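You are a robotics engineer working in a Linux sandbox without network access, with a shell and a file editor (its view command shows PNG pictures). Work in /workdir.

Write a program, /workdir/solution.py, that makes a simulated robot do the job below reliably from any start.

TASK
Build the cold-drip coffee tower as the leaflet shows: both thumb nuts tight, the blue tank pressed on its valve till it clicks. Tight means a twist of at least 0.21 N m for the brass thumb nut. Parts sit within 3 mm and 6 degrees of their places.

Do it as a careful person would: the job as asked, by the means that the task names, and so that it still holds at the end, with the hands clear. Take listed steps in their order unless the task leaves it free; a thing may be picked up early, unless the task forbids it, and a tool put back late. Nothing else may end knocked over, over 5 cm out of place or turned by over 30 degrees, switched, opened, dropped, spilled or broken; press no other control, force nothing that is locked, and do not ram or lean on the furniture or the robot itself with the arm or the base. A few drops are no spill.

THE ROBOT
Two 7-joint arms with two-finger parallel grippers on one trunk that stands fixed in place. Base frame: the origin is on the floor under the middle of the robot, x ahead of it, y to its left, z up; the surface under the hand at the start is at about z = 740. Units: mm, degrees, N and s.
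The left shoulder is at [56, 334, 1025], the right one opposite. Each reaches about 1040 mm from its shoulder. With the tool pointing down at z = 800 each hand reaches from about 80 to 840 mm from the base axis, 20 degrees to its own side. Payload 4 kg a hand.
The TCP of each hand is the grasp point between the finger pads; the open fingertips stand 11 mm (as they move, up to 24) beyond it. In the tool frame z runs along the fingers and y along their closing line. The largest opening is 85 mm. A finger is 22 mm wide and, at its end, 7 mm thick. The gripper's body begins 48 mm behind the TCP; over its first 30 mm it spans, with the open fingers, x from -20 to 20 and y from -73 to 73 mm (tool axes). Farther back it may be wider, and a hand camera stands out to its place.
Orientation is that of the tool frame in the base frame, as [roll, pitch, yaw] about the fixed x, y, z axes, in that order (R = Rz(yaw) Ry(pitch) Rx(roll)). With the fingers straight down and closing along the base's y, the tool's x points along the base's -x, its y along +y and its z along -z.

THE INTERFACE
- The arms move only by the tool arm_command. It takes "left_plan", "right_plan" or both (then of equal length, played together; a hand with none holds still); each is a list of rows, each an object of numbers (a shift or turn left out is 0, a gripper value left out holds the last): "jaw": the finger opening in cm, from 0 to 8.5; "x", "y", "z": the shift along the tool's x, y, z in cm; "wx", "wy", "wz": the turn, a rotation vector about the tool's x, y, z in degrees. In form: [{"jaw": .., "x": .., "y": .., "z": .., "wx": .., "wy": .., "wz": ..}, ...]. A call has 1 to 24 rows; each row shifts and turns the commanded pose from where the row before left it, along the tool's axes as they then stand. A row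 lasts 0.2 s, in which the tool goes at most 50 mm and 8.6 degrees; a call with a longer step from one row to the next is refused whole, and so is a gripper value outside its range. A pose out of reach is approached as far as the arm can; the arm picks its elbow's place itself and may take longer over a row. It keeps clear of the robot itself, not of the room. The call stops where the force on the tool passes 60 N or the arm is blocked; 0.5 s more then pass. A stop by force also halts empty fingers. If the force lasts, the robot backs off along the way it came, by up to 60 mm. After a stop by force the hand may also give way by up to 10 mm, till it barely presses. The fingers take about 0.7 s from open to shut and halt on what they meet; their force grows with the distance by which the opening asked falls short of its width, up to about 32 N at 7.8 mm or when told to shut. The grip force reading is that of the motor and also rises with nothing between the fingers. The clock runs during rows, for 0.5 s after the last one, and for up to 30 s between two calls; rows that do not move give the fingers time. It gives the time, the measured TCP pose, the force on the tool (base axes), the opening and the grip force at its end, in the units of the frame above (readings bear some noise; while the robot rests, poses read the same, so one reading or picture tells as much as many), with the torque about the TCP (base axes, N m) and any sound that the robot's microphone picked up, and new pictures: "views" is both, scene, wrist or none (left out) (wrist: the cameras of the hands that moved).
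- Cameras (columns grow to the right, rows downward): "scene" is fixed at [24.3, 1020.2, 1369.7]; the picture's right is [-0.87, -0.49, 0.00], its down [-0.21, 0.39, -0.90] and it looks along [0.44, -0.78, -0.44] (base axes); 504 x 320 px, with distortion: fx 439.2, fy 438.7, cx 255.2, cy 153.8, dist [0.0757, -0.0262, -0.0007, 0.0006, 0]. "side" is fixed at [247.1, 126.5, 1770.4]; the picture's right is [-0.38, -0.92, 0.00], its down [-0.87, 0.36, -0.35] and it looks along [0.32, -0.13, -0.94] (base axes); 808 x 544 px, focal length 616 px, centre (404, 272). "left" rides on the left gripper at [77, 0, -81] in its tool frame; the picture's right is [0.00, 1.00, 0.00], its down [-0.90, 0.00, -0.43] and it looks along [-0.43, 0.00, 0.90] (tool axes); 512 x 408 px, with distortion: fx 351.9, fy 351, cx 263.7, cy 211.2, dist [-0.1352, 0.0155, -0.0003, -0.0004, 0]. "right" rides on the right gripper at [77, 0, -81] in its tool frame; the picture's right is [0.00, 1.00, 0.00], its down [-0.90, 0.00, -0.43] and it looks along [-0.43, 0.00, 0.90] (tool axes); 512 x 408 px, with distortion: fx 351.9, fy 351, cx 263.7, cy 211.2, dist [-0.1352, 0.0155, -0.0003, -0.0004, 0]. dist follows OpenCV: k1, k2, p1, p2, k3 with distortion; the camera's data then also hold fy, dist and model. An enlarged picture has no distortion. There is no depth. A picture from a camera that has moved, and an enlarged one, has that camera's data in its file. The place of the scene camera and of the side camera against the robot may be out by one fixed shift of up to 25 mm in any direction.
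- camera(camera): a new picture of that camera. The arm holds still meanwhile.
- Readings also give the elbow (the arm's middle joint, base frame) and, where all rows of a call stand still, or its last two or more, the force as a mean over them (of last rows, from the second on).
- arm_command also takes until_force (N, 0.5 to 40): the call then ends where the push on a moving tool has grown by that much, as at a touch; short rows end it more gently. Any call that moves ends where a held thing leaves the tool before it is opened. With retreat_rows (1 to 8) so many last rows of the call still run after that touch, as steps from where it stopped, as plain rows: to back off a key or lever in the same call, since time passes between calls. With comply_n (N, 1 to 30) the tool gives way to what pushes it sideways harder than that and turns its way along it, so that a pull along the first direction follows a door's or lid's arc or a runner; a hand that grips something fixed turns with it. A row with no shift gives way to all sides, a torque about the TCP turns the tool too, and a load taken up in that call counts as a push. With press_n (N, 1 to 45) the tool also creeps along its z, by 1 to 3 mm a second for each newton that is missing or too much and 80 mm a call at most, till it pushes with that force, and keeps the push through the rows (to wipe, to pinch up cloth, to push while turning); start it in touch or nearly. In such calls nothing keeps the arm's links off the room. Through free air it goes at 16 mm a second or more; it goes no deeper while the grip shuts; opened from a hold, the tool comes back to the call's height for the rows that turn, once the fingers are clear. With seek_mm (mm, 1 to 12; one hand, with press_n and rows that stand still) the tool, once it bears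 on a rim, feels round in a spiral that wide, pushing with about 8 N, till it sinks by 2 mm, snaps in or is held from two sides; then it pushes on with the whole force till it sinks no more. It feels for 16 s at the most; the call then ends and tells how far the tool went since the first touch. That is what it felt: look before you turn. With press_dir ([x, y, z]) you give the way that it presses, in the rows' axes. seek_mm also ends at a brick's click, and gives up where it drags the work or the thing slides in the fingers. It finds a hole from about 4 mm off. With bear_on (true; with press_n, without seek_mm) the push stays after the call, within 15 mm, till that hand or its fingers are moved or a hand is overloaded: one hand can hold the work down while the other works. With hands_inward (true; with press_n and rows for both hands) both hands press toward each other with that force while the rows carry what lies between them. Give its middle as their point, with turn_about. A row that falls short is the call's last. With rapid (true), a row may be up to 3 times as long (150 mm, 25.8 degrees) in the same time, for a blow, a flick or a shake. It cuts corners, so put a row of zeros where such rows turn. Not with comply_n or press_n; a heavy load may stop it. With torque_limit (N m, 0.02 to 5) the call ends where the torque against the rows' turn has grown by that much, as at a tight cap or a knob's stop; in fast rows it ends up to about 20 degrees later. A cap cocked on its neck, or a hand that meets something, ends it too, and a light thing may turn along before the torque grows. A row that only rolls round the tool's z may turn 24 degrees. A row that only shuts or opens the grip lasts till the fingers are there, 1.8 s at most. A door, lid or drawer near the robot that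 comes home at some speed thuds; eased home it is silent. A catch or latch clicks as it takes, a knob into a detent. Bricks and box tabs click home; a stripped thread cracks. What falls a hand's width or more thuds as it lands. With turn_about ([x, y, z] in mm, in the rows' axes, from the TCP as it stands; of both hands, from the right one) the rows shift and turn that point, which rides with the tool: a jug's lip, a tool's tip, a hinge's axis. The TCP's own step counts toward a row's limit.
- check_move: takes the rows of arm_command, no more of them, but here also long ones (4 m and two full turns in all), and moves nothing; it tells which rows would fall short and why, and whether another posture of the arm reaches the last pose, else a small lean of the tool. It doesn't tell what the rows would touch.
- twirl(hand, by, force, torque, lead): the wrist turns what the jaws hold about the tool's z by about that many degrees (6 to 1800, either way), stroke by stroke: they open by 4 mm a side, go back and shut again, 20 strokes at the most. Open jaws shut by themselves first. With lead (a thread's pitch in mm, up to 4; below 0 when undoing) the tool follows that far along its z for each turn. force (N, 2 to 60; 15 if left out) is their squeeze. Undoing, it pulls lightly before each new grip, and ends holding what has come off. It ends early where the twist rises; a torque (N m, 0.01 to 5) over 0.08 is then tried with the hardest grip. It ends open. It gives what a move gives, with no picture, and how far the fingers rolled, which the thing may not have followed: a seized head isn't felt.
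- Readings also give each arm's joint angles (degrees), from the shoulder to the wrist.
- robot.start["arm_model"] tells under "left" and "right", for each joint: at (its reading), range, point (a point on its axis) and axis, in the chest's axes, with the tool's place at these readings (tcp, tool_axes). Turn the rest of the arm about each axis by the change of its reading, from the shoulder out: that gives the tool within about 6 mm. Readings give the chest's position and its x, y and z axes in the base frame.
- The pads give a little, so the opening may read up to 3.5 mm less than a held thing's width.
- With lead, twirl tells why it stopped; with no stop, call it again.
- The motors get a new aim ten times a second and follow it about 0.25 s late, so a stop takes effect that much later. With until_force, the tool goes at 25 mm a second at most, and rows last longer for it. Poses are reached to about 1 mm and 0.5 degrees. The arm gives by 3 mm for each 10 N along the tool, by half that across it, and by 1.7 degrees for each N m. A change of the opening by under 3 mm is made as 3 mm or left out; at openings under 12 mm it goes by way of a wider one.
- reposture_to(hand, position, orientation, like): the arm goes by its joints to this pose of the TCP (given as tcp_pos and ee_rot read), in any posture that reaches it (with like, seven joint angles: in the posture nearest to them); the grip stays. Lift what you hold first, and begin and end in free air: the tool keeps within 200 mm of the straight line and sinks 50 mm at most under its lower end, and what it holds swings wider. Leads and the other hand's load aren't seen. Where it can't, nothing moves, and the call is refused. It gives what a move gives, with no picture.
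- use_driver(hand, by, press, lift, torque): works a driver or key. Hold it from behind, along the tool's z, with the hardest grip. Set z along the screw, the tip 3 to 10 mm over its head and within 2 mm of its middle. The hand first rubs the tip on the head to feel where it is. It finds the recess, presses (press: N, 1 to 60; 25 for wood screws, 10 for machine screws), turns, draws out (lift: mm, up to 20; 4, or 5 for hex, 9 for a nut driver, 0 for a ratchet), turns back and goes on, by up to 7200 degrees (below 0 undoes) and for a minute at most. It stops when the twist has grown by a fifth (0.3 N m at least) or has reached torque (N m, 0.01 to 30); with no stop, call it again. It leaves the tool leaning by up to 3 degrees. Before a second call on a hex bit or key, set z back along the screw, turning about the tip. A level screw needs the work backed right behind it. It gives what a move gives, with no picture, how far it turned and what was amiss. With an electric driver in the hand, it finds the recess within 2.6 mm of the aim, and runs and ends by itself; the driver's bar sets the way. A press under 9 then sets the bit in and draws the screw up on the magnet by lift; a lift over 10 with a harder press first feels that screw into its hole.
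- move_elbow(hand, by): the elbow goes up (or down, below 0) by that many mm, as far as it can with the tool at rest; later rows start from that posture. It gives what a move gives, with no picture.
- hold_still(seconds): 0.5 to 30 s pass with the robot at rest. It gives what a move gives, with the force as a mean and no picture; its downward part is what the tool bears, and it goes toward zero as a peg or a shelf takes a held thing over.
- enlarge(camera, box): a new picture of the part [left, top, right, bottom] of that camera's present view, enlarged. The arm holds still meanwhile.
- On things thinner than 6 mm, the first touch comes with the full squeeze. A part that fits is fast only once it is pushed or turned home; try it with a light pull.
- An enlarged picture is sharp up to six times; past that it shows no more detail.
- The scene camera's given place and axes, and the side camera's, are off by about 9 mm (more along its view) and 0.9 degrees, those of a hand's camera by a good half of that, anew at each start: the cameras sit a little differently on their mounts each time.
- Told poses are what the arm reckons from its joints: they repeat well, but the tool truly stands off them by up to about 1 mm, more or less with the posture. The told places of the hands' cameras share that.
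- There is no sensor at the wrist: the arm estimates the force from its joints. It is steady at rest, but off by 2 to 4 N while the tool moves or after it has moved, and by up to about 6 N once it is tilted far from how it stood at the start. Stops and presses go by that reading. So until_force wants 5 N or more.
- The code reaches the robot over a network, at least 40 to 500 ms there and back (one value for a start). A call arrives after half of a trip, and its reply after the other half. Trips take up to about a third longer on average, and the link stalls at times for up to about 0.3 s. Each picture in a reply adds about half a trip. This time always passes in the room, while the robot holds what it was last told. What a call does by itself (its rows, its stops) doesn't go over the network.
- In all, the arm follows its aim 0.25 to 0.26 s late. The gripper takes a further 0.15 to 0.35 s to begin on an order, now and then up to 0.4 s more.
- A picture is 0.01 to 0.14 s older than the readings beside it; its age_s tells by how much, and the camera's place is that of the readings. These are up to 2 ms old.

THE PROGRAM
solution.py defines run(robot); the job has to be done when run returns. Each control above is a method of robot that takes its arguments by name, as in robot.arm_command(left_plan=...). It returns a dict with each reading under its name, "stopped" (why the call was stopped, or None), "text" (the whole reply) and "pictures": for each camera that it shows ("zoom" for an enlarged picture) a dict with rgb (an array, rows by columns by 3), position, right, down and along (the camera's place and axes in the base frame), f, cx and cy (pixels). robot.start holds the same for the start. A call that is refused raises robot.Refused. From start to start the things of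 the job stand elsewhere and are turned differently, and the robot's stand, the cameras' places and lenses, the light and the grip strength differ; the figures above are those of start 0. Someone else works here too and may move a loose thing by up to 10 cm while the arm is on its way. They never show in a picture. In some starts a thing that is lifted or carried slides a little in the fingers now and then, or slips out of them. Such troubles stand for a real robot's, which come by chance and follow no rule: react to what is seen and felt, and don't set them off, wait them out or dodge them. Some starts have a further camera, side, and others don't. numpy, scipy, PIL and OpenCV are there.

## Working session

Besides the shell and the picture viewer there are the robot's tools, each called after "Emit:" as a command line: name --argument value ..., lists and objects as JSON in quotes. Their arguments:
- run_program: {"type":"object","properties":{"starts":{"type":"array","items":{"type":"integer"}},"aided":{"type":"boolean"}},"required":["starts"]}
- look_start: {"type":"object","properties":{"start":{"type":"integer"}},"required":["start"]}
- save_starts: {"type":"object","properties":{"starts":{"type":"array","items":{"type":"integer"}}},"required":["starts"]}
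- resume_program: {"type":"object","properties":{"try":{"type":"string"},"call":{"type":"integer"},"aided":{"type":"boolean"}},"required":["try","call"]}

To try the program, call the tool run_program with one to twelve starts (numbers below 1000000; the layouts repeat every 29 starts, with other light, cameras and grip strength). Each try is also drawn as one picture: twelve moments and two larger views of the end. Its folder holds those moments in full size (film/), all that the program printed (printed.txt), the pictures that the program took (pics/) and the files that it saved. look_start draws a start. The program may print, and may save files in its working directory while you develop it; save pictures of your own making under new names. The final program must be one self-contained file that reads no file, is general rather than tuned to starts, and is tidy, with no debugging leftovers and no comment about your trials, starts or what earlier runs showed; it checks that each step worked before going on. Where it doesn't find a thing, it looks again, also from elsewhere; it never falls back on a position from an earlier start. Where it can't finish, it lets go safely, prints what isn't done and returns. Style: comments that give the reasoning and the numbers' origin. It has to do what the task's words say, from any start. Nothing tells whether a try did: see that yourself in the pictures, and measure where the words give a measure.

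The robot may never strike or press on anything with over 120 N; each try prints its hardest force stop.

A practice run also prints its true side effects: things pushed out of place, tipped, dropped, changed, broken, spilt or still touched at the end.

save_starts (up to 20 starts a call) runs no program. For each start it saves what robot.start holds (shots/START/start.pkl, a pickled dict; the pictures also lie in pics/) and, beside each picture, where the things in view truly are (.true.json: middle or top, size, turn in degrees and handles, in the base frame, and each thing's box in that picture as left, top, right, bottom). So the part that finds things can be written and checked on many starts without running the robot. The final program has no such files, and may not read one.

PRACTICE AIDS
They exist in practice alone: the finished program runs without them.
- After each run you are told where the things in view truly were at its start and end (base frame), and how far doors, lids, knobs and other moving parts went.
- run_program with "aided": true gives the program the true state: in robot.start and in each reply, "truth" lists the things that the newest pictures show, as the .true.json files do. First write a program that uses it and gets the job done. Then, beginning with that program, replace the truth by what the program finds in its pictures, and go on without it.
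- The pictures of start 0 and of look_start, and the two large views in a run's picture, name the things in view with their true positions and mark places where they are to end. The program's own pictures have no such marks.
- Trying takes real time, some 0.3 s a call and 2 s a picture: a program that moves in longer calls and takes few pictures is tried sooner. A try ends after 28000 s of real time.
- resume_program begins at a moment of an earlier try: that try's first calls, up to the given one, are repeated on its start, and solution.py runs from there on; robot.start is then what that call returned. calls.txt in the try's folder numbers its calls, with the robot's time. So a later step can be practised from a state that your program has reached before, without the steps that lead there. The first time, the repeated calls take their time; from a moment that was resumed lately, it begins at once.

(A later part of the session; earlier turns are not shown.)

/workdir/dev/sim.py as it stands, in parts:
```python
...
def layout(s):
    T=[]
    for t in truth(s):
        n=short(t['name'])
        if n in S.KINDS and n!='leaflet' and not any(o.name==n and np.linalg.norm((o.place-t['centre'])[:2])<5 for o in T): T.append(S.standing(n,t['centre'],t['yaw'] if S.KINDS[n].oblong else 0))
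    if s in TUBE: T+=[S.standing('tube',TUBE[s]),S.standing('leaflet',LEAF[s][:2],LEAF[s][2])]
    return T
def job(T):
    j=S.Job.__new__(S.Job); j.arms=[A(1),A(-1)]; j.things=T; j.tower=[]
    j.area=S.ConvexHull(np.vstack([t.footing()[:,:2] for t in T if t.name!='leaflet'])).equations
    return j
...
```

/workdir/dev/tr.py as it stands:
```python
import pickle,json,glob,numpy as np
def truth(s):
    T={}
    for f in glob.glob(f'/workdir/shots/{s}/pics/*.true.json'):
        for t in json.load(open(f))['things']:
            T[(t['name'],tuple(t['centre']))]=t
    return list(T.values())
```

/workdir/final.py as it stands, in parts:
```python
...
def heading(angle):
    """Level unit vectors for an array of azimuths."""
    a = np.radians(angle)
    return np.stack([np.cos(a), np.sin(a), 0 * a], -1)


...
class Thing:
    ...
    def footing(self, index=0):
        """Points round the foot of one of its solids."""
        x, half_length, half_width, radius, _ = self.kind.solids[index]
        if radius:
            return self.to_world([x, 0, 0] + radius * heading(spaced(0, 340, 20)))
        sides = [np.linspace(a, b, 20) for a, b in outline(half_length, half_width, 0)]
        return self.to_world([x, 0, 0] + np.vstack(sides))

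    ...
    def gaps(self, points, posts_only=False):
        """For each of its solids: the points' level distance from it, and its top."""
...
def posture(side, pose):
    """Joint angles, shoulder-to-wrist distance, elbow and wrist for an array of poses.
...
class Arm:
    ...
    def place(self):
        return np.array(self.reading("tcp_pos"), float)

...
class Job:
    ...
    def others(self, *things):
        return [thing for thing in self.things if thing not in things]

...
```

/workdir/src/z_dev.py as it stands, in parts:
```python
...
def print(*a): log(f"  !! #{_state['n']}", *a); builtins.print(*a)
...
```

```bash
cd /workdir && cat src/f_job.py
```

```text
# --------------------------------------------------------------------- job

# The leaflet's steps: part, what it sits in or on, and its place along the base.
STEPS = (("carafe", "base", 0), ("funnel", "carafe", 0), ("dark board", "base", 0),
         ("cup", "dark board", 0), ("filter", "cup", 0), ("spreader", "cup", 0),
         ("pale board", "base", 0), ("nut", "pale board", -POST), ("nut", "pale board", POST),
         ("valve", "pale board", 0), ("tank", "valve", 0), ("lid", "tank", 0))
FOUND = 0.5  # the least edge match of a thing that is there

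# Places for each hand's downward pictures, y to its own side. The second round looks
# between the first, behind whatever the fingers and posts hid.
ROUNDS = (((465, 400), (735, 400), (735, 130), (465, 130)),
          ((600, 0), (380, 265), (380, 530), (620, 530), (620, 265)))


class Job:
    def __init__(self, robot):
        readings = dict(robot.start)
        self.robot = robot
        self.arms = [Arm(robot, name, readings) for name in ("left", "right")]
        self.things = []  # all that stands on the table or in the tower
        self.tower = []   # the seated parts
        self.area = None  # half-planes round the things as first found: table for certain

    def named(self, name):
        return next(thing for thing in self.things if thing.name == name)

    def loose(self, name):
        return next(thing for thing in self.others(*self.tower) if thing.name == name)

    @property
    def base(self):
        return self.named("base")

    def others(self, *things):
        return [thing for thing in self.things if thing not in things]

    # ------------------------------------------------------------- moving

    def rest_pose(self, arm):
        return np.array([420, 500 * arm.side, 1090, 15 * arm.side, 0], float)

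    def travel(self, arm, goal, jaw=None):
        """Goes to a pose, or to the nearest one above it that is safe to move in.

        The way curves round the shoulder, keeps the wrist from winding up, and is no
        higher than it has to be, so that a part that slips has little to fall.
        """
        for other in self.arms:
            if other is not arm and np.linalg.norm(other.place - self.rest_pose(other)[:3]) > 60:
                self.route(other, self.rest_pose(other))
        self.route(arm, goal, jaw)

    def route(self, arm, goal, jaw=None):
        start, shoulder = arm.pose, np.array([58, 335 * arm.side])
        ends = [[np.linalg.norm(pose[:2] - shoulder), arm.bearing(pose), wrap(pose[3] - arm.bearing(pose)), pose[4]]
                for pose in (start, goal)]
        radius, bearing, twist, pitch = np.linspace(*ends, 40).T
        load = [(arm.held().footing() - arm.place) @ arm.axes] if arm.load else []
        things = self.others(arm.load)
        for _ in range(6):
            path = np.c_[shoulder + radius[:, None] * heading(bearing)[:, :2],
                         np.full(40, goal[2]), bearing + twist, pitch]
            points = arm_points(arm.side, path, max(arm.opening, jaw or 0), load)
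            z = safe_height(points, path, things)
            z[0], z[-1] = max(z[0], start[2]), max(z[-1], goal[2])
            z = np.minimum(np.maximum.accumulate(z), np.maximum.accumulate(z[::-1])[::-1])
            run = np.append(0, np.cumsum(np.linalg.norm(np.diff(path[:, :2], axis=0), axis=1)))
            path[:, 2] = (z - abs(run - run[:, None])).max(1)  # no steeper than 45 degrees
            excess = posture(arm.side, path)[1] - MAX_STRETCH
            if excess[1:].max() < 1:
                break
            radius[1:] -= 1.1 * np.maximum(excess[1:], 0)
        stopped = None
        if path[0, 2] > start[2] + 2:
            stopped = arm.move_to(path[0])
        stopped = stopped or arm.follow(path, jaw=jaw)
        if stopped:
            raise Trouble(f"the {arm.name} arm stopped on its way: {stopped}")

    # ------------------------------------------------------------- looking

    def survey(self):
        """Finds all that is not yet built in, afresh."""
        views = []
        for stations in ROUNDS:
            for arm in self.arms:
                for x, y in stations:
                    self.travel(arm, np.array([x, y * arm.side, 1080, 0, 25.5]), jaw=85)  # camera straight down
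                    views.append(arm.look())
            things = [find_leaflet(views)]
            things += [self.base, *self.tower] if self.tower else find_things(views, ["base"], things)
            wanted = [step[0] for step in STEPS[len(self.tower):]]
            self.things = things + find_things(views, wanted + ["tube"], things)
            missing = Counter(["base"] + [step[0] for step in STEPS]) - Counter(t.name for t in self.things)
            if not missing:
                return
        raise Trouble(f"the {' and the '.join(missing)} cannot be found")

    def update(self, arm, thing, span):
        """Corrects a standing thing's place from a look at it; returns its edge match."""
        view = arm.look(thing.edges(arm.place)[0], span + 3).hide(arm.held().bodies() if arm.load else [])
        if thing.kind.oblong:
            found, match = view.fit(thing, SLIDE_TURN, [span, span, span / 2])
        else:
            found, match = view.fit(thing, SLIDE, [span, span])
        if match < FOUND:
            raise Trouble(f"the {thing.name} is not where it should be")
        thing.place, thing.axes = found.place, found.axes
        return match

    def measure_posts(self, arm, azimuth):
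        """Places the base by its two posts, with the hand turned as it will work there."""
        posts = [standing("post", self.base.to_world([x, 0, 0])) for x in (-POST, POST)]
        for post in posts:
            self.travel(arm, np.r_[post.place + 255 * UP - 25 * heading(azimuth), azimuth, 0], jaw=85)
            self.update(arm, post, 6)
        line = posts[1].place - posts[0].place
        if abs(np.linalg.norm(line) - 2 * POST) > 1.5:
            raise Trouble("the posts are not seen clearly")
        self.base.place = posts[0].place + line / 2
        self.base.axes = spin(angle_about(heading(0), line, UP) * UP)

    def calibrate(self, arm):
        """Finds the camera's true mount from sights of one part from all sides.

        The told mount is some millimetres out, and the parts have 0.5 mm of play.
        """
        def handiness(thing):
            return (abs(np.linalg.norm(thing.place[:2] - [58, 335 * arm.side]) - 500)
                    + max(0, 260 - np.linalg.norm(thing.place - self.base.place)))

        for attempt in range(4):
            marks = [thing for thing in self.things if thing.name in ("funnel", "spreader", "cup", "tank", "lid")]
            mark, views = sorted(marks, key=handiness)[attempt // 2], []
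            for twist, height, back, aside in CALIBRATION_POSES:
                azimuth = arm.bearing(mark.place) + twist
                place = mark.place + height * UP - back * heading(azimuth) + aside * heading(azimuth + 90)
                self.travel(arm, np.append(place, [azimuth, 0]), jaw=85)
                views.append(arm.look(mark.corners(), 16))
            if solve_mount(arm, mark, views):
                return
            self.survey()
        raise Trouble(f"the {arm.name} camera could not be calibrated")

    # ------------------------------------------------------------ planning

    def rate(self, thing, ignored, touched=(), askew=0.0):
        return {arm: rate_grips(arm.side, thing, self.others(*ignored), touched, askew) for arm in self.arms}

    def rate_picks(self, part):
        """A board that no hand can take square, being too far off, is taken askew."""
        for askew in (0, 12, 22):
            ratings = self.rate(part, [part], askew=askew)
            if not part.kind.oblong or any(np.isfinite(costs).any() for _, costs in ratings.values()):
                break
        return ratings

    def on_table(self, points):
        return (points[..., :2] @ self.area[:, :2].T + self.area[:, 2]).max((-1, -2)) < 0

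    def free_spots(self, part, keep_off=()):
        """Places on the table with room for a part, with the gap round each."""
        spots = grid(spaced(340, 800, 20), spaced(-600, 600, 20), spaced(0, 150, 30) if part.kind.oblong else [0])
        rim = standing(part.name, (0, 0)).footing()
        points = rim @ spin(spots[:, 2:] * UP).transpose(0, 2, 1) + (spots * [1, 1, 0])[:, None]
        gaps = 60.0 * self.on_table(points)
        for thing in [*self.others(part), *keep_off]:
            inside = np.linalg.norm(spots[:, :2] - thing.place[:2], axis=1) < 50
            gaps = np.minimum(gaps, np.where(inside, 0, next(thing.gaps(points))[0].min(1)))
        return spots[gaps > 14], gaps[gaps > 14]

    def plan_relay(self, part, starts, onward=None, keep_off=()):
        """A move to a free spot; with onward, to one from which that move can be made."""
        spots, gaps = self.free_spots(part, keep_off)
        score = np.linalg.norm(spots[:, :2] - part.place[:2], axis=1) / 15 - gaps
        for ratings, lean in ((starts, 90), onward or (starts, 90)):
            cheapest = np.full(len(spots), np.inf)
            for arm, (_, costs) in ratings.items():
                for pitch in PITCHES[np.isfinite(costs.min(1)) & (PITCHES <= lean)]:
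                    poses = np.c_[spots[:, :2], np.full(len(spots), TABLE + 120), arm.bearing(spots), 0 * gaps + pitch]
                    cheapest = np.minimum(cheapest, strain(arm.side, poses))
            score += 20 * cheapest
        best = Move(np.inf)
        for _ in range(14):
            if not np.isfinite(score).any():
                break
            x, y, yaw = spots[score.argmin()]
            score[np.linalg.norm(spots - [x, y, yaw], axis=1) < 35] = np.inf
            spot = standing(part.name, (x, y), yaw)
            there = self.rate(spot, [part])
            move = best_move(starts, there, spot)
            if onward:
                move.cost += best_move(there, onward[0], None, onward[1]).cost
            best = min(best, move, key=lambda m: m.cost)
        return best

    def plan(self, part, seat, holder):
        """The next move of a part: into its seat, or to a spot from where that is possible."""
        starts, ends = self.rate_picks(part), self.rate(seat, [part], [holder])
        move = best_move(starts, ends, seat, part.kind.lean)
        if move.cost > 12:
            relay = self.plan_relay(part, starts, (ends, part.kind.lean))
            if relay.cost + 3 < move.cost:
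                move = relay
        if not np.isfinite(move.cost):
            raise Trouble(f"no hand can bring the {part.name} to its place")
        return move

    # ------------------------------------------------------ pick and place

    def grip(self, part, move):
        """Puts the fingers on a part, with a look from above and one before they shut."""
        arm, kind, turn = move.arm, part.kind, move.azimuth - part.yaw
        self.travel(arm, grip_pose(part, move.azimuth, move.pitch), jaw=open_width(kind, skew(part, move.azimuth)))
        self.update(arm, part, 6)
        pose = grip_pose(part, part.yaw + turn, move.pitch)
        arm.move_to(np.r_[pose[:2], arm.place[2], pose[3:]])
        if arm.move_to(pose, speed=10, until_force=12):
            raise Trouble(f"the hand met something on its way down to the {part.name}")
        self.update(arm, part, 3)
        arm.settle(grip_pose(part, part.yaw + turn, move.pitch))
        arm.set_jaw(0)
        if abs(arm.opening - kind.width + 1) > 3.5:
            raise Trouble(f"the fingers shut to {arm.opening} mm on the {part.name}")

    def pick(self, part, move):
        arm = move.arm
        self.grip(part, move)
        swing = skew(part, arm.pose[3])
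        part.axes = spin(swing * UP) @ part.axes
        # On the table its height is known, which pins its place in the hand better than
        # its size in the picture does. The difference serves for the sights in the air.
        arm.match = self.update(arm, part, 3 + abs(swing) / 2)
        arm.load = part
        arm.note_hold(part)
        free = arm.look(part.corners(), 8).fit(part, np.eye(6)[:3], [0.5] * 3)[0]
        arm.bias = (free.place - part.place) @ arm.axes
        if arm.shift(40 * UP, speed=8):
            raise Trouble(f"the {part.name} did not come up with the hand")

    def check_hold(self, arm):
        """Measures how the load lies in the fingers; it may have slid or swung."""
        held, (x, y, z) = arm.held(), arm.axes.T
        twists = np.block([[np.array([x, z, 0 * y, y, 0 * y]), np.array([0 * y, 0 * y, y, 0 * y, z])]])
        view = arm.look(held.corners(), 10)
        found, match = view.fit(held, SLIDE, [1, 1])
        if match > 0.7 * arm.match and np.linalg.norm(found.place - held.place) < 0.7 and not held.kind.oblong:
            return
        held.place = held.place + arm.axes @ arm.bias
        for spans in ([1, 1, 1], [6, 8, 10], [12, 18, 25]):
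            found = view.fit(held, twists[:3], spans)[0]
            count = 5 if held.kind.oblong else 4
            found, match = view.fit(found, twists[:count], [0.5] * count)
            if match > 0.8 * arm.match:
                break
        if match < 0.6 * arm.match:
            raise Trouble(f"the {held.name} is not seen clearly in the fingers")
        found.place = found.place - arm.axes @ arm.bias
        arm.note_hold(found)

    def pose_for(self, arm, goal, azimuth):
        """The pose at which the load is upright at the goal."""
        place, axes = arm.hold
        pose = np.array([0, 0, 0, azimuth, np.degrees(np.arctan2(axes[0, 2], -axes[2, 2]))])
        pose[3] -= skew(goal, Thing(goal.name, place, tool_axes(pose) @ axes).yaw)
        pose[:3] = goal.place - tool_axes(pose) @ place
        return pose

    def lower(self, arm, pose, lead):
        """Lowers the load till it bears; returns how far it then is above the pose."""
        arm.settle(moved(pose, (lead + 4) * UP))
        force = 7  # the least that the arm's force estimate can tell from its own friction
        for _ in range(4):
            before = arm.place[2]
            arm.shift((pose[2] - 6 - before) * UP, speed=2.5, until_force=force)
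            short = arm.place[2] - pose[2]
            if short < 2 or (before - arm.place[2] < 1 and (short > lead - 3 or force > 7)):
                break
            if short < lead - 3:  # in its guide but sticking
                force = 13
        if not arm.holding:
            raise Trouble(f"the {arm.load.name} left the fingers")
        return short

    def hover(self, arm, goal, azimuth, lead):
        """Brings the load just over its goal; returns the pose that puts it there."""
        self.travel(arm, moved(self.pose_for(arm, goal, azimuth), (lead + 8) * UP))
        self.check_hold(arm)
        pose = self.pose_for(arm, goal, azimuth)
        arm.move_to(np.r_[pose[:2], arm.place[2], pose[3:]])
        if arm.move_to(moved(pose, (lead + 8) * UP), speed=10, until_force=12):
            raise Trouble(f"the {goal.name} met something on its way down")
        return pose

    def let_go(self, arm):
        part, arm.load = arm.load, None
        arm.set_jaw(part.kind.width + (4 if part.name == "filter" else 12))  # little room inside the cup
        self.withdraw(arm)

    def withdraw(self, arm):
        pose = arm.pose[None]
        load = [(arm.held().footing() - arm.place) @ arm.axes] if arm.load else []
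        height = safe_height(arm_points(arm.side, pose, arm.opening, load), pose, self.others(arm.load))[0]
        arm.shift(max(height - pose[0, 2], 5) * UP, speed=10 if arm.load else 25)

    def relay(self, part, move):
        """Carries a part to another place on the table."""
        arm = move.arm
        self.pick(part, move)
        pose = self.hover(arm, move.goal, move.end_azimuth, 0)
        if abs(self.lower(arm, pose, 0)) > 4:
            raise Trouble(f"the {part.name} did not meet the table")
        part.place, part.axes = move.goal.place, move.goal.axes
        self.let_go(arm)

    def put_back(self, arm, azimuth):
        """Takes the load back to where it was picked, the one place known to be free."""
        self.withdraw(arm)
        pose = self.pose_for(arm, arm.load, azimuth)
        self.travel(arm, moved(pose, 25 * UP))
        arm.move_to(moved(pose, 25 * UP), speed=10, until_force=12)
        self.lower(arm, pose, 20)
        self.let_go(arm)

    @contextmanager
    def recovering(self, move):
        """After trouble with a move, empties the hand and finds out how things stand."""
        try:
            yield
        except Trouble as trouble:
            print(f"Looking again: {trouble}.")
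            arm = move.arm
            if arm.holding:
                with suppress(Trouble):
                    self.put_back(arm, move.azimuth)
            if arm.holding:
                raise
            arm.load = None
            arm.set_jaw(min(85, arm.opening + 6))
            self.withdraw(arm)
            self.survey()

    # ------------------------------------------------------------ assembly

    def seat_on(self, name, holder, along):
        return standing(name, holder.to_world([along, 0, 0]), holder.yaw, KINDS[name].seat)

    def insert(self, move, holder, along):
        """Puts the load into its seat, judged by the depth at which it bears."""
        arm, part = move.arm, move.arm.load
        kind = part.kind
        for attempt in range(2):
            if not kind.oblong:
                # Held back a little, the load leaves the camera a view of its seat.
                pose = self.pose_for(arm, self.seat_on(part.name, holder, along), move.end_azimuth)
                self.travel(arm, moved(pose, (kind.lead + 50) * UP - 35 * heading(pose[3])))
                self.update(arm, holder, 5)
            seat = self.seat_on(part.name, holder, along)
            pose = self.hover(arm, seat, move.end_azimuth, kind.lead)
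            short = self.lower(arm, pose, kind.lead)
            if abs(short) < (5 if part.name == "tank" else 3):
                break
            self.withdraw(arm)
        else:
            raise Trouble(f"the {part.name} does not go into its seat")
        part.place, part.axes = seat.place, seat.axes
        if part.name == "tank":
            self.press_home(arm)
        if part.name == "nut":
            self.tighten(arm, part)
        self.let_go(arm)
        self.update(arm, part, 3)
        self.tower.append(part)

    def press_home(self, arm):
        arm.shift(-14 * UP, speed=1, until_force=30)

    def tighten(self, arm, nut):
        for _ in range(8):
            reply = arm.call("twirl", hand=arm.name, by=1800, force=15, torque=0.3, lead=1.1)
            if reply["stopped"]:
                break
        nut.place = nut.place - 7 * UP

    def install(self, name, holder_name, along):
        count = len(self.tower)
        for _ in range(8):
            part, holder = self.loose(name), self.named(holder_name)
            seat = self.seat_on(name, holder, along)
            move = self.plan(part, seat, holder)
            with self.recovering(move):
                if move.goal is not seat:
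                    self.relay(part, move)
                    continue
                if part.kind.oblong:  # a board in the hand hides the posts
                    self.measure_posts(move.arm, move.end_azimuth)
                self.pick(part, move)
                self.insert(move, holder, along)
            if len(self.tower) > count:
                return
        raise Trouble(f"the {name} could not be put in place")

    # ----------------------------------------------------- the base's place

    def overreach(self, places, yaws):
        """The greatest stretch that upright work on the posts and between them calls for."""
        spots = places[:, None] + np.array([-POST, 0, POST])[:, None] * heading(yaws)[:, None]
        poses = np.concatenate([spots + 260 * UP, np.zeros(spots.shape[:2] + (2,))], -1)
        return np.min([posture(arm.side, poses)[1] for arm in self.arms], 0).max(1)

    def plan_slide(self):
        """The least slide that brings the base in reach: the move, its stages and the parts in its way."""
        base, options = self.base, []
        shifts = grid(spaced(-180, 0, 12), spaced(-100, 100, 20), spaced(-60, 60, 12))
        shifts = shifts[self.overreach(base.place + shifts * [1, 1, 0], base.yaw + shifts[:, 2]) < 710]
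        for shift in shifts[np.linalg.norm(shifts, axis=1).argsort()][:400]:
            stages = [standing("base", base.place + t * shift, base.yaw + t * shift[2]) for t in spaced(0.1, 1, 0.1)]
            swept = np.vstack([stage.footing() for stage in stages])
            blockers = [thing for thing in self.others(base) if next(thing.gaps(swept))[0].min() < 12]
            if self.on_table(stages[-1].place[None]) and not {"tube", "leaflet"} & {t.name for t in blockers}:
                options.append((np.linalg.norm(shift) + 80 * len(blockers), stages, blockers))
        starts = self.rate(base, [])
        for _, stages, blockers in sorted(options, key=lambda option: option[0])[:60]:
            goal, moves = stages[-1], [Move(np.inf)]
            for arm, (azimuths, costs) in starts.items():
                end_azimuths, end_costs = rate_grips(arm.side, goal, [*self.others(base, *blockers), goal])
                i, j = np.unravel_index((costs + end_costs).argmin(), costs.shape)
                moves.append(Move(costs[i, j] + end_costs[i, j], arm, PITCHES[i], azimuths[j], end_azimuths[j], goal))
            move = min(moves, key=lambda m: m.cost)
            if move.arm:
                return move, stages, blockers
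        raise Trouble("the base is too far off to build on, and cannot be drawn nearer")

    def slide_base(self, move):
        """Draws the base along the table by its ring."""
        arm, base = move.arm, self.base
        self.grip(base, move)
        pose = grip_pose(move.goal, move.end_azimuth, move.pitch)
        arm.move_to(np.r_[pose[:2], arm.place[2], pose[3:]], speed=5)
        base.place, base.axes = move.goal.place, move.goal.axes
        arm.set_jaw(open_width(base.kind))
        self.update(arm, base, 12)
        self.withdraw(arm)

    def bring_base_in_reach(self):
        """The nuts and boards need an upright hand, which reaches less far than a leaning one."""
        for _ in range(10):
            if self.overreach(self.base.place[None], np.array([self.base.yaw]))[0] < 722:
                return
            move, stages, blockers = self.plan_slide()
            if blockers:
                move = self.plan_relay(blockers[0], self.rate_picks(blockers[0]), keep_off=stages)
                if move.arm is None:
                    raise Trouble(f"there is no room to put the {blockers[0].name} out of the base's way")
            with self.recovering(move):
                if blockers:
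                    self.relay(blockers[0], move)
                else:
                    self.slide_base(move)
        raise Trouble("the base could not be drawn into reach")

    def build(self):
        for arm in self.arms:
            arm.move_to(np.r_[400, 400 * arm.side, 1130, arm.pose[3:]])
        for arm in self.arms:
            arm.reposture(self.rest_pose(arm))
        self.survey()
        self.area = ConvexHull(np.vstack([t.footing()[:, :2] for t in self.things if t.name != "leaflet"])).equations
        for arm in self.arms:
            self.calibrate(arm)
        self.survey()  # now to about 2 mm
        self.bring_base_in_reach()
        for step in STEPS:
            self.install(*step)
        for arm in self.arms:
            self.travel(arm, self.rest_pose(arm))


def run(robot):
    Job(robot).build()
```

```bash
cd /workdir && cat src/z_dev.py dev/rec.py dev/sim.py; ls runs | tail -30
```

```text
# ---- development hooks
import os, pickle, builtins, inspect, time as _time
_LOG = open('log.txt', 'w') if os.path.exists('.link') else None
np.set_printoptions(precision=2, suppress=True, linewidth=220)
def log(*a): builtins.print(*a, file=_LOG, flush=True)
def print(*a): log(f"  !! #{_state['n']}", *a); builtins.print(*a)
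REC = dict(fits=[], survey=[]); TRUTH = {}; _state = dict(n=0, match=0)
def _short(n): return {'dark shelf board': 'dark board', 'pale shelf board': 'pale board'}.get(n, n.split()[-1])
def _note(r):
    seen = {}
    for t in r.get('truth', []): seen.setdefault(_short(t['name']), []).append(t)
    for n, ts in seen.items():
        if n == 'nut' and len(ts) < 2:
            old = TRUTH.get(n, [])
            if len(old) == 2: old.sort(key=lambda o: np.linalg.norm(np.array(o['centre']) - ts[0]['centre'])); old[0] = ts[0]
            elif not old or np.linalg.norm(np.array(old[0]['centre']) - ts[0]['centre']) > 20: TRUTH[n] = old + ts
        else: TRUTH[n] = ts
class Spy:
    def __init__(s, robot): s._r = robot; s.start = robot.start; s.Refused = robot.Refused; _note(robot.start)
    def __getattr__(s, name):
        def f(**k):
            r = getattr(s._r, name)(**k); _state['n'] += 1; _note(r)
            if 'time' in r: _state['t'] = r['time']
            extra = [l for l in r['text'].split('\n') if l and not l.startswith(('left_', 'right_', 'time', 'chest', 'left joints', 'right joints'))]
            if name not in ('enlarge', 'camera') and (extra or r['stopped']):
                h = k.get('hand') or ('left' if 'left_plan' in k else 'right')
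                log(f"      #{_state['n']} {name} {[e.replace('the force on the tool changed by as much as was asked', 'touch').split(';')[0] for e in extra]} F", r.get(h + '_contact_force'), r.get(h + '_moment'), r.get(h + '_tcp_pos'), r.get(h + '_width'))
            return r
        return f
def _err(thing):
    if thing.name == 'post' and 'base' in TRUTH:
        t = TRUTH['base'][0]; ts = [dict(t, centre=np.array(t['centre']) + x * heading(t['yaw'])) for x in (-70, 70)]
    else: ts = TRUTH.get(thing.name, [])
    if not ts: return None, None
    c = thing.to_world(UP * thing.kind.top / 2)
    t = min(ts, key=lambda t: np.linalg.norm(t['centre'] - c))
    return c - t['centre'], t
def _true(thing):
    e, t = _err(thing)
    return '' if t is None else f"err {e.round(1)} tilt {t['tilt']}" + (f" dyaw {wrap(2 * (thing.yaw - t['yaw'])) / 2:.1f}" if thing.kind.oblong else '')
def _pack(v): return dict(n=_state['n'], jpg=cv2.imencode('.jpg', v.rgb, [cv2.IMWRITE_JPEG_QUALITY, 97])[1], f=v.focal, c=v.centre, place=v.told_place, axes=v.told_axes, mount=v.arm.mount.copy(), clear=cv2.imencode('.png', v.clear.astype(np.uint8))[1], hand=v.arm.name)
_fit = View.fit
def _fit2(self, thing, twists, spans):
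    found, match = _fit(self, thing, twists, spans)
    fr = inspect.currentframe(); who = []
    while fr.f_back and len(who) < 5:
        fr = fr.f_back
        if fr.f_code.co_name != 'g': who.append(fr.f_code.co_name)
    if 'examine' not in who and ('solve_mount' not in who or spans[0] == 1):
        ang = Rotation.from_matrix(found.axes @ thing.axes.T).as_rotvec(degrees=True)
        if who[0] not in ('solve_mount', 'check_hold', 'pick') and 'solve_mount' not in who: log(f"    #{_state['n']} fit {thing.name} {who[1] if who[0] == 'update' else who[0]} m={match:.2f} d={(found.place - thing.place).round(1)}" + (f" a={ang[2]:.2f}" if thing.kind.oblong else '') + f" {_true(found)}")
        _state['match'] = match
        REC['fits'].append(dict(_pack(self), who=who, name=thing.name, guess=(thing.place, thing.axes), found=(found.place, found.axes), match=match, twists=twists, spans=spans,
            tool=(self.arm.place, self.arm.axes), opening=self.arm.opening, truth=pickle.loads(pickle.dumps(TRUTH.get(thing.name if thing.name != 'post' else 'base')))))
    return found, match
View.fit = _fit2
def _wrap(cls, name, after=None, before=None):
    f = getattr(cls, name)
    def g(self, *a, **k):
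        if before: before(self, *a, **k)
        r = f(self, *a, **k)
        if after: after(self, r, *a, **k)
        return r
    setattr(cls, name, g)
_wrap(Job, 'install', before=lambda s, *a: log(f"== #{_state['n']} t={_state.get('t')} install", a))
_wrap(Job, 'plan', after=lambda s, m, part, seat, *a: log(f"  plan {part.name} at {part.place[:2].round()} {m.arm.name} pitch {m.pitch} az {m.azimuth:.0f}->{m.end_azimuth:.0f} cost {m.cost:.1f}", '' if m.goal is seat else f'RELAY {m.goal.place[:2]}'))
_wrap(Job, 'lower', after=lambda s, r, arm, pose, lead: log(f"  #{_state['n']} lower short {r:.1f} lateral {(arm.place[:2] - pose[:2]).round(1)} F {arm.reading('contact_force')}"))
def _route(s, r, arm, goal, jaw=None):
    j = np.array(arm.reading('joint angles')); d = j - posture(arm.side, arm.pose)[0]; e = arm.pose - goal; e[3] = wrap(e[3])
    if abs(e[[0, 1, 3, 4]]).max() > 4 or abs(d[[4, 5, 6]]).max() > 35: log(f"    #{_state['n']} route {arm.name} miss {e.round()} joints {j.round()} off {d.round()}")
_wrap(Job, 'route', after=_route)
_wrap(Arm, 'settle', after=lambda s, r, pose: (np.hypot(*(s.place - pose[:3])[:2]) > 0.3) and log(f"    #{_state['n']} settle left {s.place - pose[:3]}"))
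def _h0(s, arm): _state['hold'] = arm.hold
def _h1(s, r, arm):
    p, a = _state.pop('hold'); log(f"    #{_state['n']} hold {arm.load.name} m={_state['match']:.2f}/{arm.match:.2f} d={(arm.hold[0] - p).round(1)} a={Rotation.from_matrix(arm.hold[1] @ a.T).as_rotvec(degrees=True).round(1)} {_true(arm.held())}")
_wrap(Job, 'check_hold', before=_h0, after=_h1)
_wrap(Job, 'plan_slide', after=lambda s, r: log('  slide', s.base.place.round(), round(s.base.yaw), '->', r[0].goal.place.round(), round(r[0].goal.yaw), r[0].arm.name, r[0].pitch, round(r[0].azimuth), [t.name for t in r[2]]))
def _look(s, v, points=None, margin=0):
    if points is None: REC['survey'].append(dict(_pack(v), truth=pickle.loads(pickle.dumps(TRUTH))))
_wrap(Arm, 'look', after=_look)
def _surv(s, r):
    es = [(t.name, np.linalg.norm(_err(t)[0]).round(1)) for t in s.others(*s.tower) if t.name != 'leaflet' and _err(t)[1]]
    log(f"  survey #{_state['n']} worst", sorted(es, key=lambda e: -e[1])[:2], 'tube', [t.place[:2].round() for t in s.things if t.name == 'tube']); REC.setdefault('truth', pickle.loads(pickle.dumps(TRUTH)))
    REC.setdefault('maps', []).append((_state['n'], [(t.name, t.place, t.axes) for t in s.things]))
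_wrap(Job, 'survey', after=_surv)
_sm = solve_mount
def solve_mount(arm, mark, views):
    ok = _sm(arm, mark, views)
    d = np.array([_fit(v, mark, np.eye(6)[:3], [1, 1, 1])[0].place - mark.place for v in views])
    log(f"  mount {arm.name} {ok} on {mark.name} {arm.mount} rms {np.sqrt((d ** 2).mean(0))} {_true(mark)}"); return ok
_run = run
def run(robot):
    try: _run(Spy(robot))
    except Exception:
        import traceback; log('\n'.join(l for l in traceback.format_exc().split('\n') if not l.startswith('    ') and ' in g' not in l)[-700:]); builtins.print(traceback.format_exc().strip().split('\n')[-1][:200])
    log('end', _state['n'], _state['t'], {k: [(t['centre'], t['tilt']) for t in v] for k, v in TRUTH.items() if any(t['tilt'] > 2 for t in v)}); pickle.dump(REC, open('rec.pkl', 'wb'))
import pickle,sys,glob,types,numpy as np,cv2
sys.path.insert(0,'/workdir')
import importlib, final as S
np.set_printoptions(precision=2,suppress=True,linewidth=220)
def load(run): return pickle.load(open(glob.glob(f'/workdir/runs/{run}/rec.pkl')[0],'rb'))
def view(r,mount=None):
    v=S.View.__new__(S.View); v.rgb=cv2.imdecode(r['jpg'],1); v.focal=r['f']; v.centre=r['c']; v.told_place=r['place']; v.told_axes=r['axes']; v.fields={}
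    v.clear=cv2.imdecode(r['clear'],0).astype(np.float32); v.arm=types.SimpleNamespace(mount=r.get('mount',np.zeros(6)) if mount is None else mount,name=r['hand']); return v
def draw(v,things,text=''):
    im=(v.rgb*(0.6+0.4*v.clear[...,None])).astype(np.uint8)[...,::-1].copy()
    for t in things:
        for u in v.project(t.edges(v.eye)[0]):
            if abs(u).max()<3000: cv2.circle(im,tuple((u*8).round().astype(int)),8,(0,255,0),-1,cv2.LINE_AA,3)
    cv2.putText(im,text,(4,18),0,0.55,(0,0,255),2); return im
def sheet(ims,cols=4,scale=1,out='/workdir/pics/a.png'):
    ims=ims+[0*ims[0]]*(-len(ims)%cols)
    cv2.imwrite(out,cv2.resize(np.vstack([np.hstack(ims[i:i+cols]) for i in range(0,len(ims),cols)]),None,fx=scale,fy=scale,interpolation=cv2.INTER_AREA))
if __name__=='__main__':
    ims=[]
    for a in sys.argv[1:]:
        run,ns=a.split(':'); R=load(run)
        for n in ns.split(','):
            r=[r for r in R['fits'] if r['n']==int(n)][-1]
            ims.append(draw(view(r),[S.Thing(r['name'],*r['found'])],f"{run} #{n} {r['match']:.2f}"))
    sheet(ims,4,0.9)
"""offline planner test"""
from rec import *
from tr import truth
import time
short=lambda n:{'dark shelf board':'dark board','pale shelf board':'pale board'}.get(n,n.split()[-1])
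TUBE={1:(554,-438),10:(456,-374),12:(445,-333),13:(495,-328),14:(506,-378),15:(503,-428),16:(457,-324),2:(453,-328),4:(506,-375),6:(451,-333),8:(497,-367),9:(443,-325),0:(447,-330),3:(550,-276),5:(548,-471),11:(499,-426),7:(447,-429)}
LEAF={1:(915,-104,-4),10:(797,-14,-4),12:(803,-3,-2),13:(868,-12,-4),14:(860,-116,2),15:(857,-15,4),16:(744,-39,2),2:(806,-120,4),4:(846,-5,10),6:(816,-55,-6),8:(841,33,-6),9:(815,84,-6),0:(818,57,2),3:(918,155,2),5:(906,-214,4),11:(825,29,-4),7:(830,-76,-2)}
class A:
    def __init__(s,side): s.side=side; s.name='LR'[side<0]; s.load=None
    bearing=S.Arm.bearing
def layout(s):
    T=[]
    for t in truth(s):
        n=short(t['name'])
        if n in S.KINDS and n!='leaflet' and not any(o.name==n and np.linalg.norm((o.place-t['centre'])[:2])<5 for o in T): T.append(S.standing(n,t['centre'],t['yaw'] if S.KINDS[n].oblong else 0))
    if s in TUBE: T+=[S.standing('tube',TUBE[s]),S.standing('leaflet',LEAF[s][:2],LEAF[s][2])]
    return T
def job(T):
    j=S.Job.__new__(S.Job); j.arms=[A(1),A(-1)]; j.things=T; j.tower=[]
    j.area=S.ConvexHull(np.vstack([t.footing()[:,:2] for t in T if t.name!='leaflet'])).equations
    return j
def simulate(T):
    j=job(T); out=[]
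    try:
        for _ in range(10):
            if j.overreach(j.base.place[None],np.array([j.base.yaw]))[0]<722: break
            m,st,bl=j.plan_slide()
            if bl:
                m=j.plan_relay(bl[0],j.rate_picks(bl[0]),keep_off=st)
                if m.arm is None: raise S.Trouble('no room '+bl[0].name)
                bl[0].place,bl[0].axes=m.goal.place,m.goal.axes; out.append('clear:'+bl[0].name)
            else:
                out.append(f'slide{(m.goal.place-j.base.place)[:2].round()}/{m.goal.yaw-j.base.yaw:.0f} {m.arm.name}p{m.pitch} c{m.cost:.0f}'); j.base.place,j.base.axes=m.goal.place,m.goal.axes
        for n,h,al in S.STEPS:
            for _ in range(5):
                part,holder=j.loose(n),j.named(h); seat=j.seat_on(n,holder,al); m=j.plan(part,seat,holder)
                sk=S.skew(part,m.azimuth)
                if m.goal is not seat or m.cost>12 or abs(sk)>1: out.append(f"{n}:{m.arm.name}p{m.pitch}c{m.cost:.0f}"+('R' if m.goal is not seat else '')+(f'sk{sk:.0f}' if abs(sk)>1 else ''))
                part.place,part.axes=m.goal.place,m.goal.axes
                if m.goal is seat: j.tower.append(part); break
            else: raise S.Trouble('loop '+n)
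    except S.Trouble as t: out.append('FAIL '+str(t))
    return ' '.join(out)
def one(s):
    t=time.time(); return f'{s} {simulate(layout(s))} [{time.time()-t:.0f}s]'
if __name__=='__main__':
    from multiprocessing import get_context
    with get_context('spawn').Pool(2) as p:
        for o in p.imap(one,range(20)): print(o)
005_start3
006_start7
007_start7
008_start7
009_start9
010_start14
010_start5
011_start7
012_start11
012_start7
013_start0
013_start11
013_start3
013_start5
014_start1
014_start10
014_start12
014_start13
014_start14
014_start15
014_start16
014_start2
014_start4
014_start6
014_start8
014_start9
015_start0
015_start17
015_start3
015_start5
```

```bash
cd /workdir/dev && cat tr.py && OMP_NUM_THREADS=1 timeout 200 python3 -c "
from sim import *
for s in range(20):
    T=layout(s); j=job(T); b=j.base
    spots=b.place+np.array([-70,0,70])[:,None]*S.heading(b.yaw)
    poses=np.c_[spots+260*S.UP,np.zeros((3,2))]
    st=np.min([S.posture(a.side,poses)[1] for a in j.arms],0)
    g=sorted((round(float(next(t.gaps(b.footing()))[0].min())),t.name) for t in j.others(b))[:4]
    print(s,b.place[:2].round(),round(b.yaw),st.round(),g)
"; ls ../shots | wc -l
```

```text
import pickle,json,glob,numpy as np
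def truth(s):
    T={}
    for f in glob.glob(f'/workdir/shots/{s}/pics/*.true.json'):
        for t in json.load(open(f))['things']:
            T[(t['name'],tuple(t['centre']))]=t
    return list(T.values())
0 [585. -19.] -89 [662. 677. 648.] [(27, 'dark board'), (61, 'filter'), (68, 'tank'), (110, 'nut')]
1 [ 685. -262.] 96 [695. 692. 697.] [(59, 'valve'), (63, 'lid'), (86, 'tank'), (95, 'nut')]
2 [562. -55.] -178 [700. 643. 589.] [(40, 'pale board'), (42, 'lid'), (55, 'cup'), (56, 'nut')]
3 [695.  56.] -100 [739. 751. 758.] [(26, 'pale board'), (42, 'tank'), (55, 'spreader'), (105, 'cup')]
4 [520. -47.] -71 [611. 614. 604.] [(39, 'carafe'), (41, 'tank'), (59, 'lid'), (73, 'filter')]
5 [729. -75.] 180 [835. 774. 714.] [(21, 'nut'), (61, 'spreader'), (63, 'leaflet'), (64, 'funnel')]
6 [648.  -9.] -152 [776. 732. 668.] [(52, 'pale board'), (58, 'leaflet'), (62, 'lid'), (64, 'carafe')]
7 [ 472. -130.] 3 [490. 543. 599.] [(29, 'carafe'), (42, 'nut'), (56, 'tank'), (58, 'pale board')]
8 [592. -21.] -93 [672. 682. 649.] [(29, 'dark board'), (30, 'nut'), (42, 'nut'), (51, 'funnel')]
9 [617. -44.] 10 [632. 691. 753.] [(43, 'nut'), (72, 'leaflet'), (74, 'spreader'), (78, 'carafe')]
10 [ 593. -240.] 12 [552. 613. 676.] [(40, 'pale board'), (44, 'carafe'), (63, 'tube'), (72, 'nut')]
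11 [492. -81.] 84 [545. 578. 617.] [(25, 'funnel'), (34, 'lid'), (61, 'pale board'), (95, 'dark board')]
12 [564. -34.] -174 [712. 654. 598.] [(56, 'nut'), (56, 'tank'), (60, 'valve'), (63, 'nut')]
13 [635.   8.] -90 [693. 722. 699.] [(31, 'nut'), (41, 'dark board'), (47, 'cup'), (62, 'tank')]
14 [633. -43.] -101 [723. 705. 668.] [(34, 'cup'), (42, 'dark board'), (44, 'pale board'), (48, 'lid')]
15 [ 595. -107.] 85 [623. 649. 682.] [(40, 'pale board'), (44, 'dark board'), (52, 'nut'), (55, 'carafe')]
16 [412. -13.] 103 [531. 557. 523.] [(29, 'pale board'), (66, 'tank'), (80, 'dark board'), (87, 'carafe')]
17 [662.  28.] 3 [680. 735. 792.] [(36, 'pale board'), (53, 'funnel'), (84, 'tank'), (87, 'carafe')]
18 [635.   5.] 66 [677. 723. 720.] [(55, 'filter'), (55, 'funnel'), (63, 'lid'), (81, 'tank')]
19 [557. -62.] -97 [668. 636. 602.] [(35, 'tank'), (40, 'lid'), (42, 'nut'), (54, 'funnel')]
20
```

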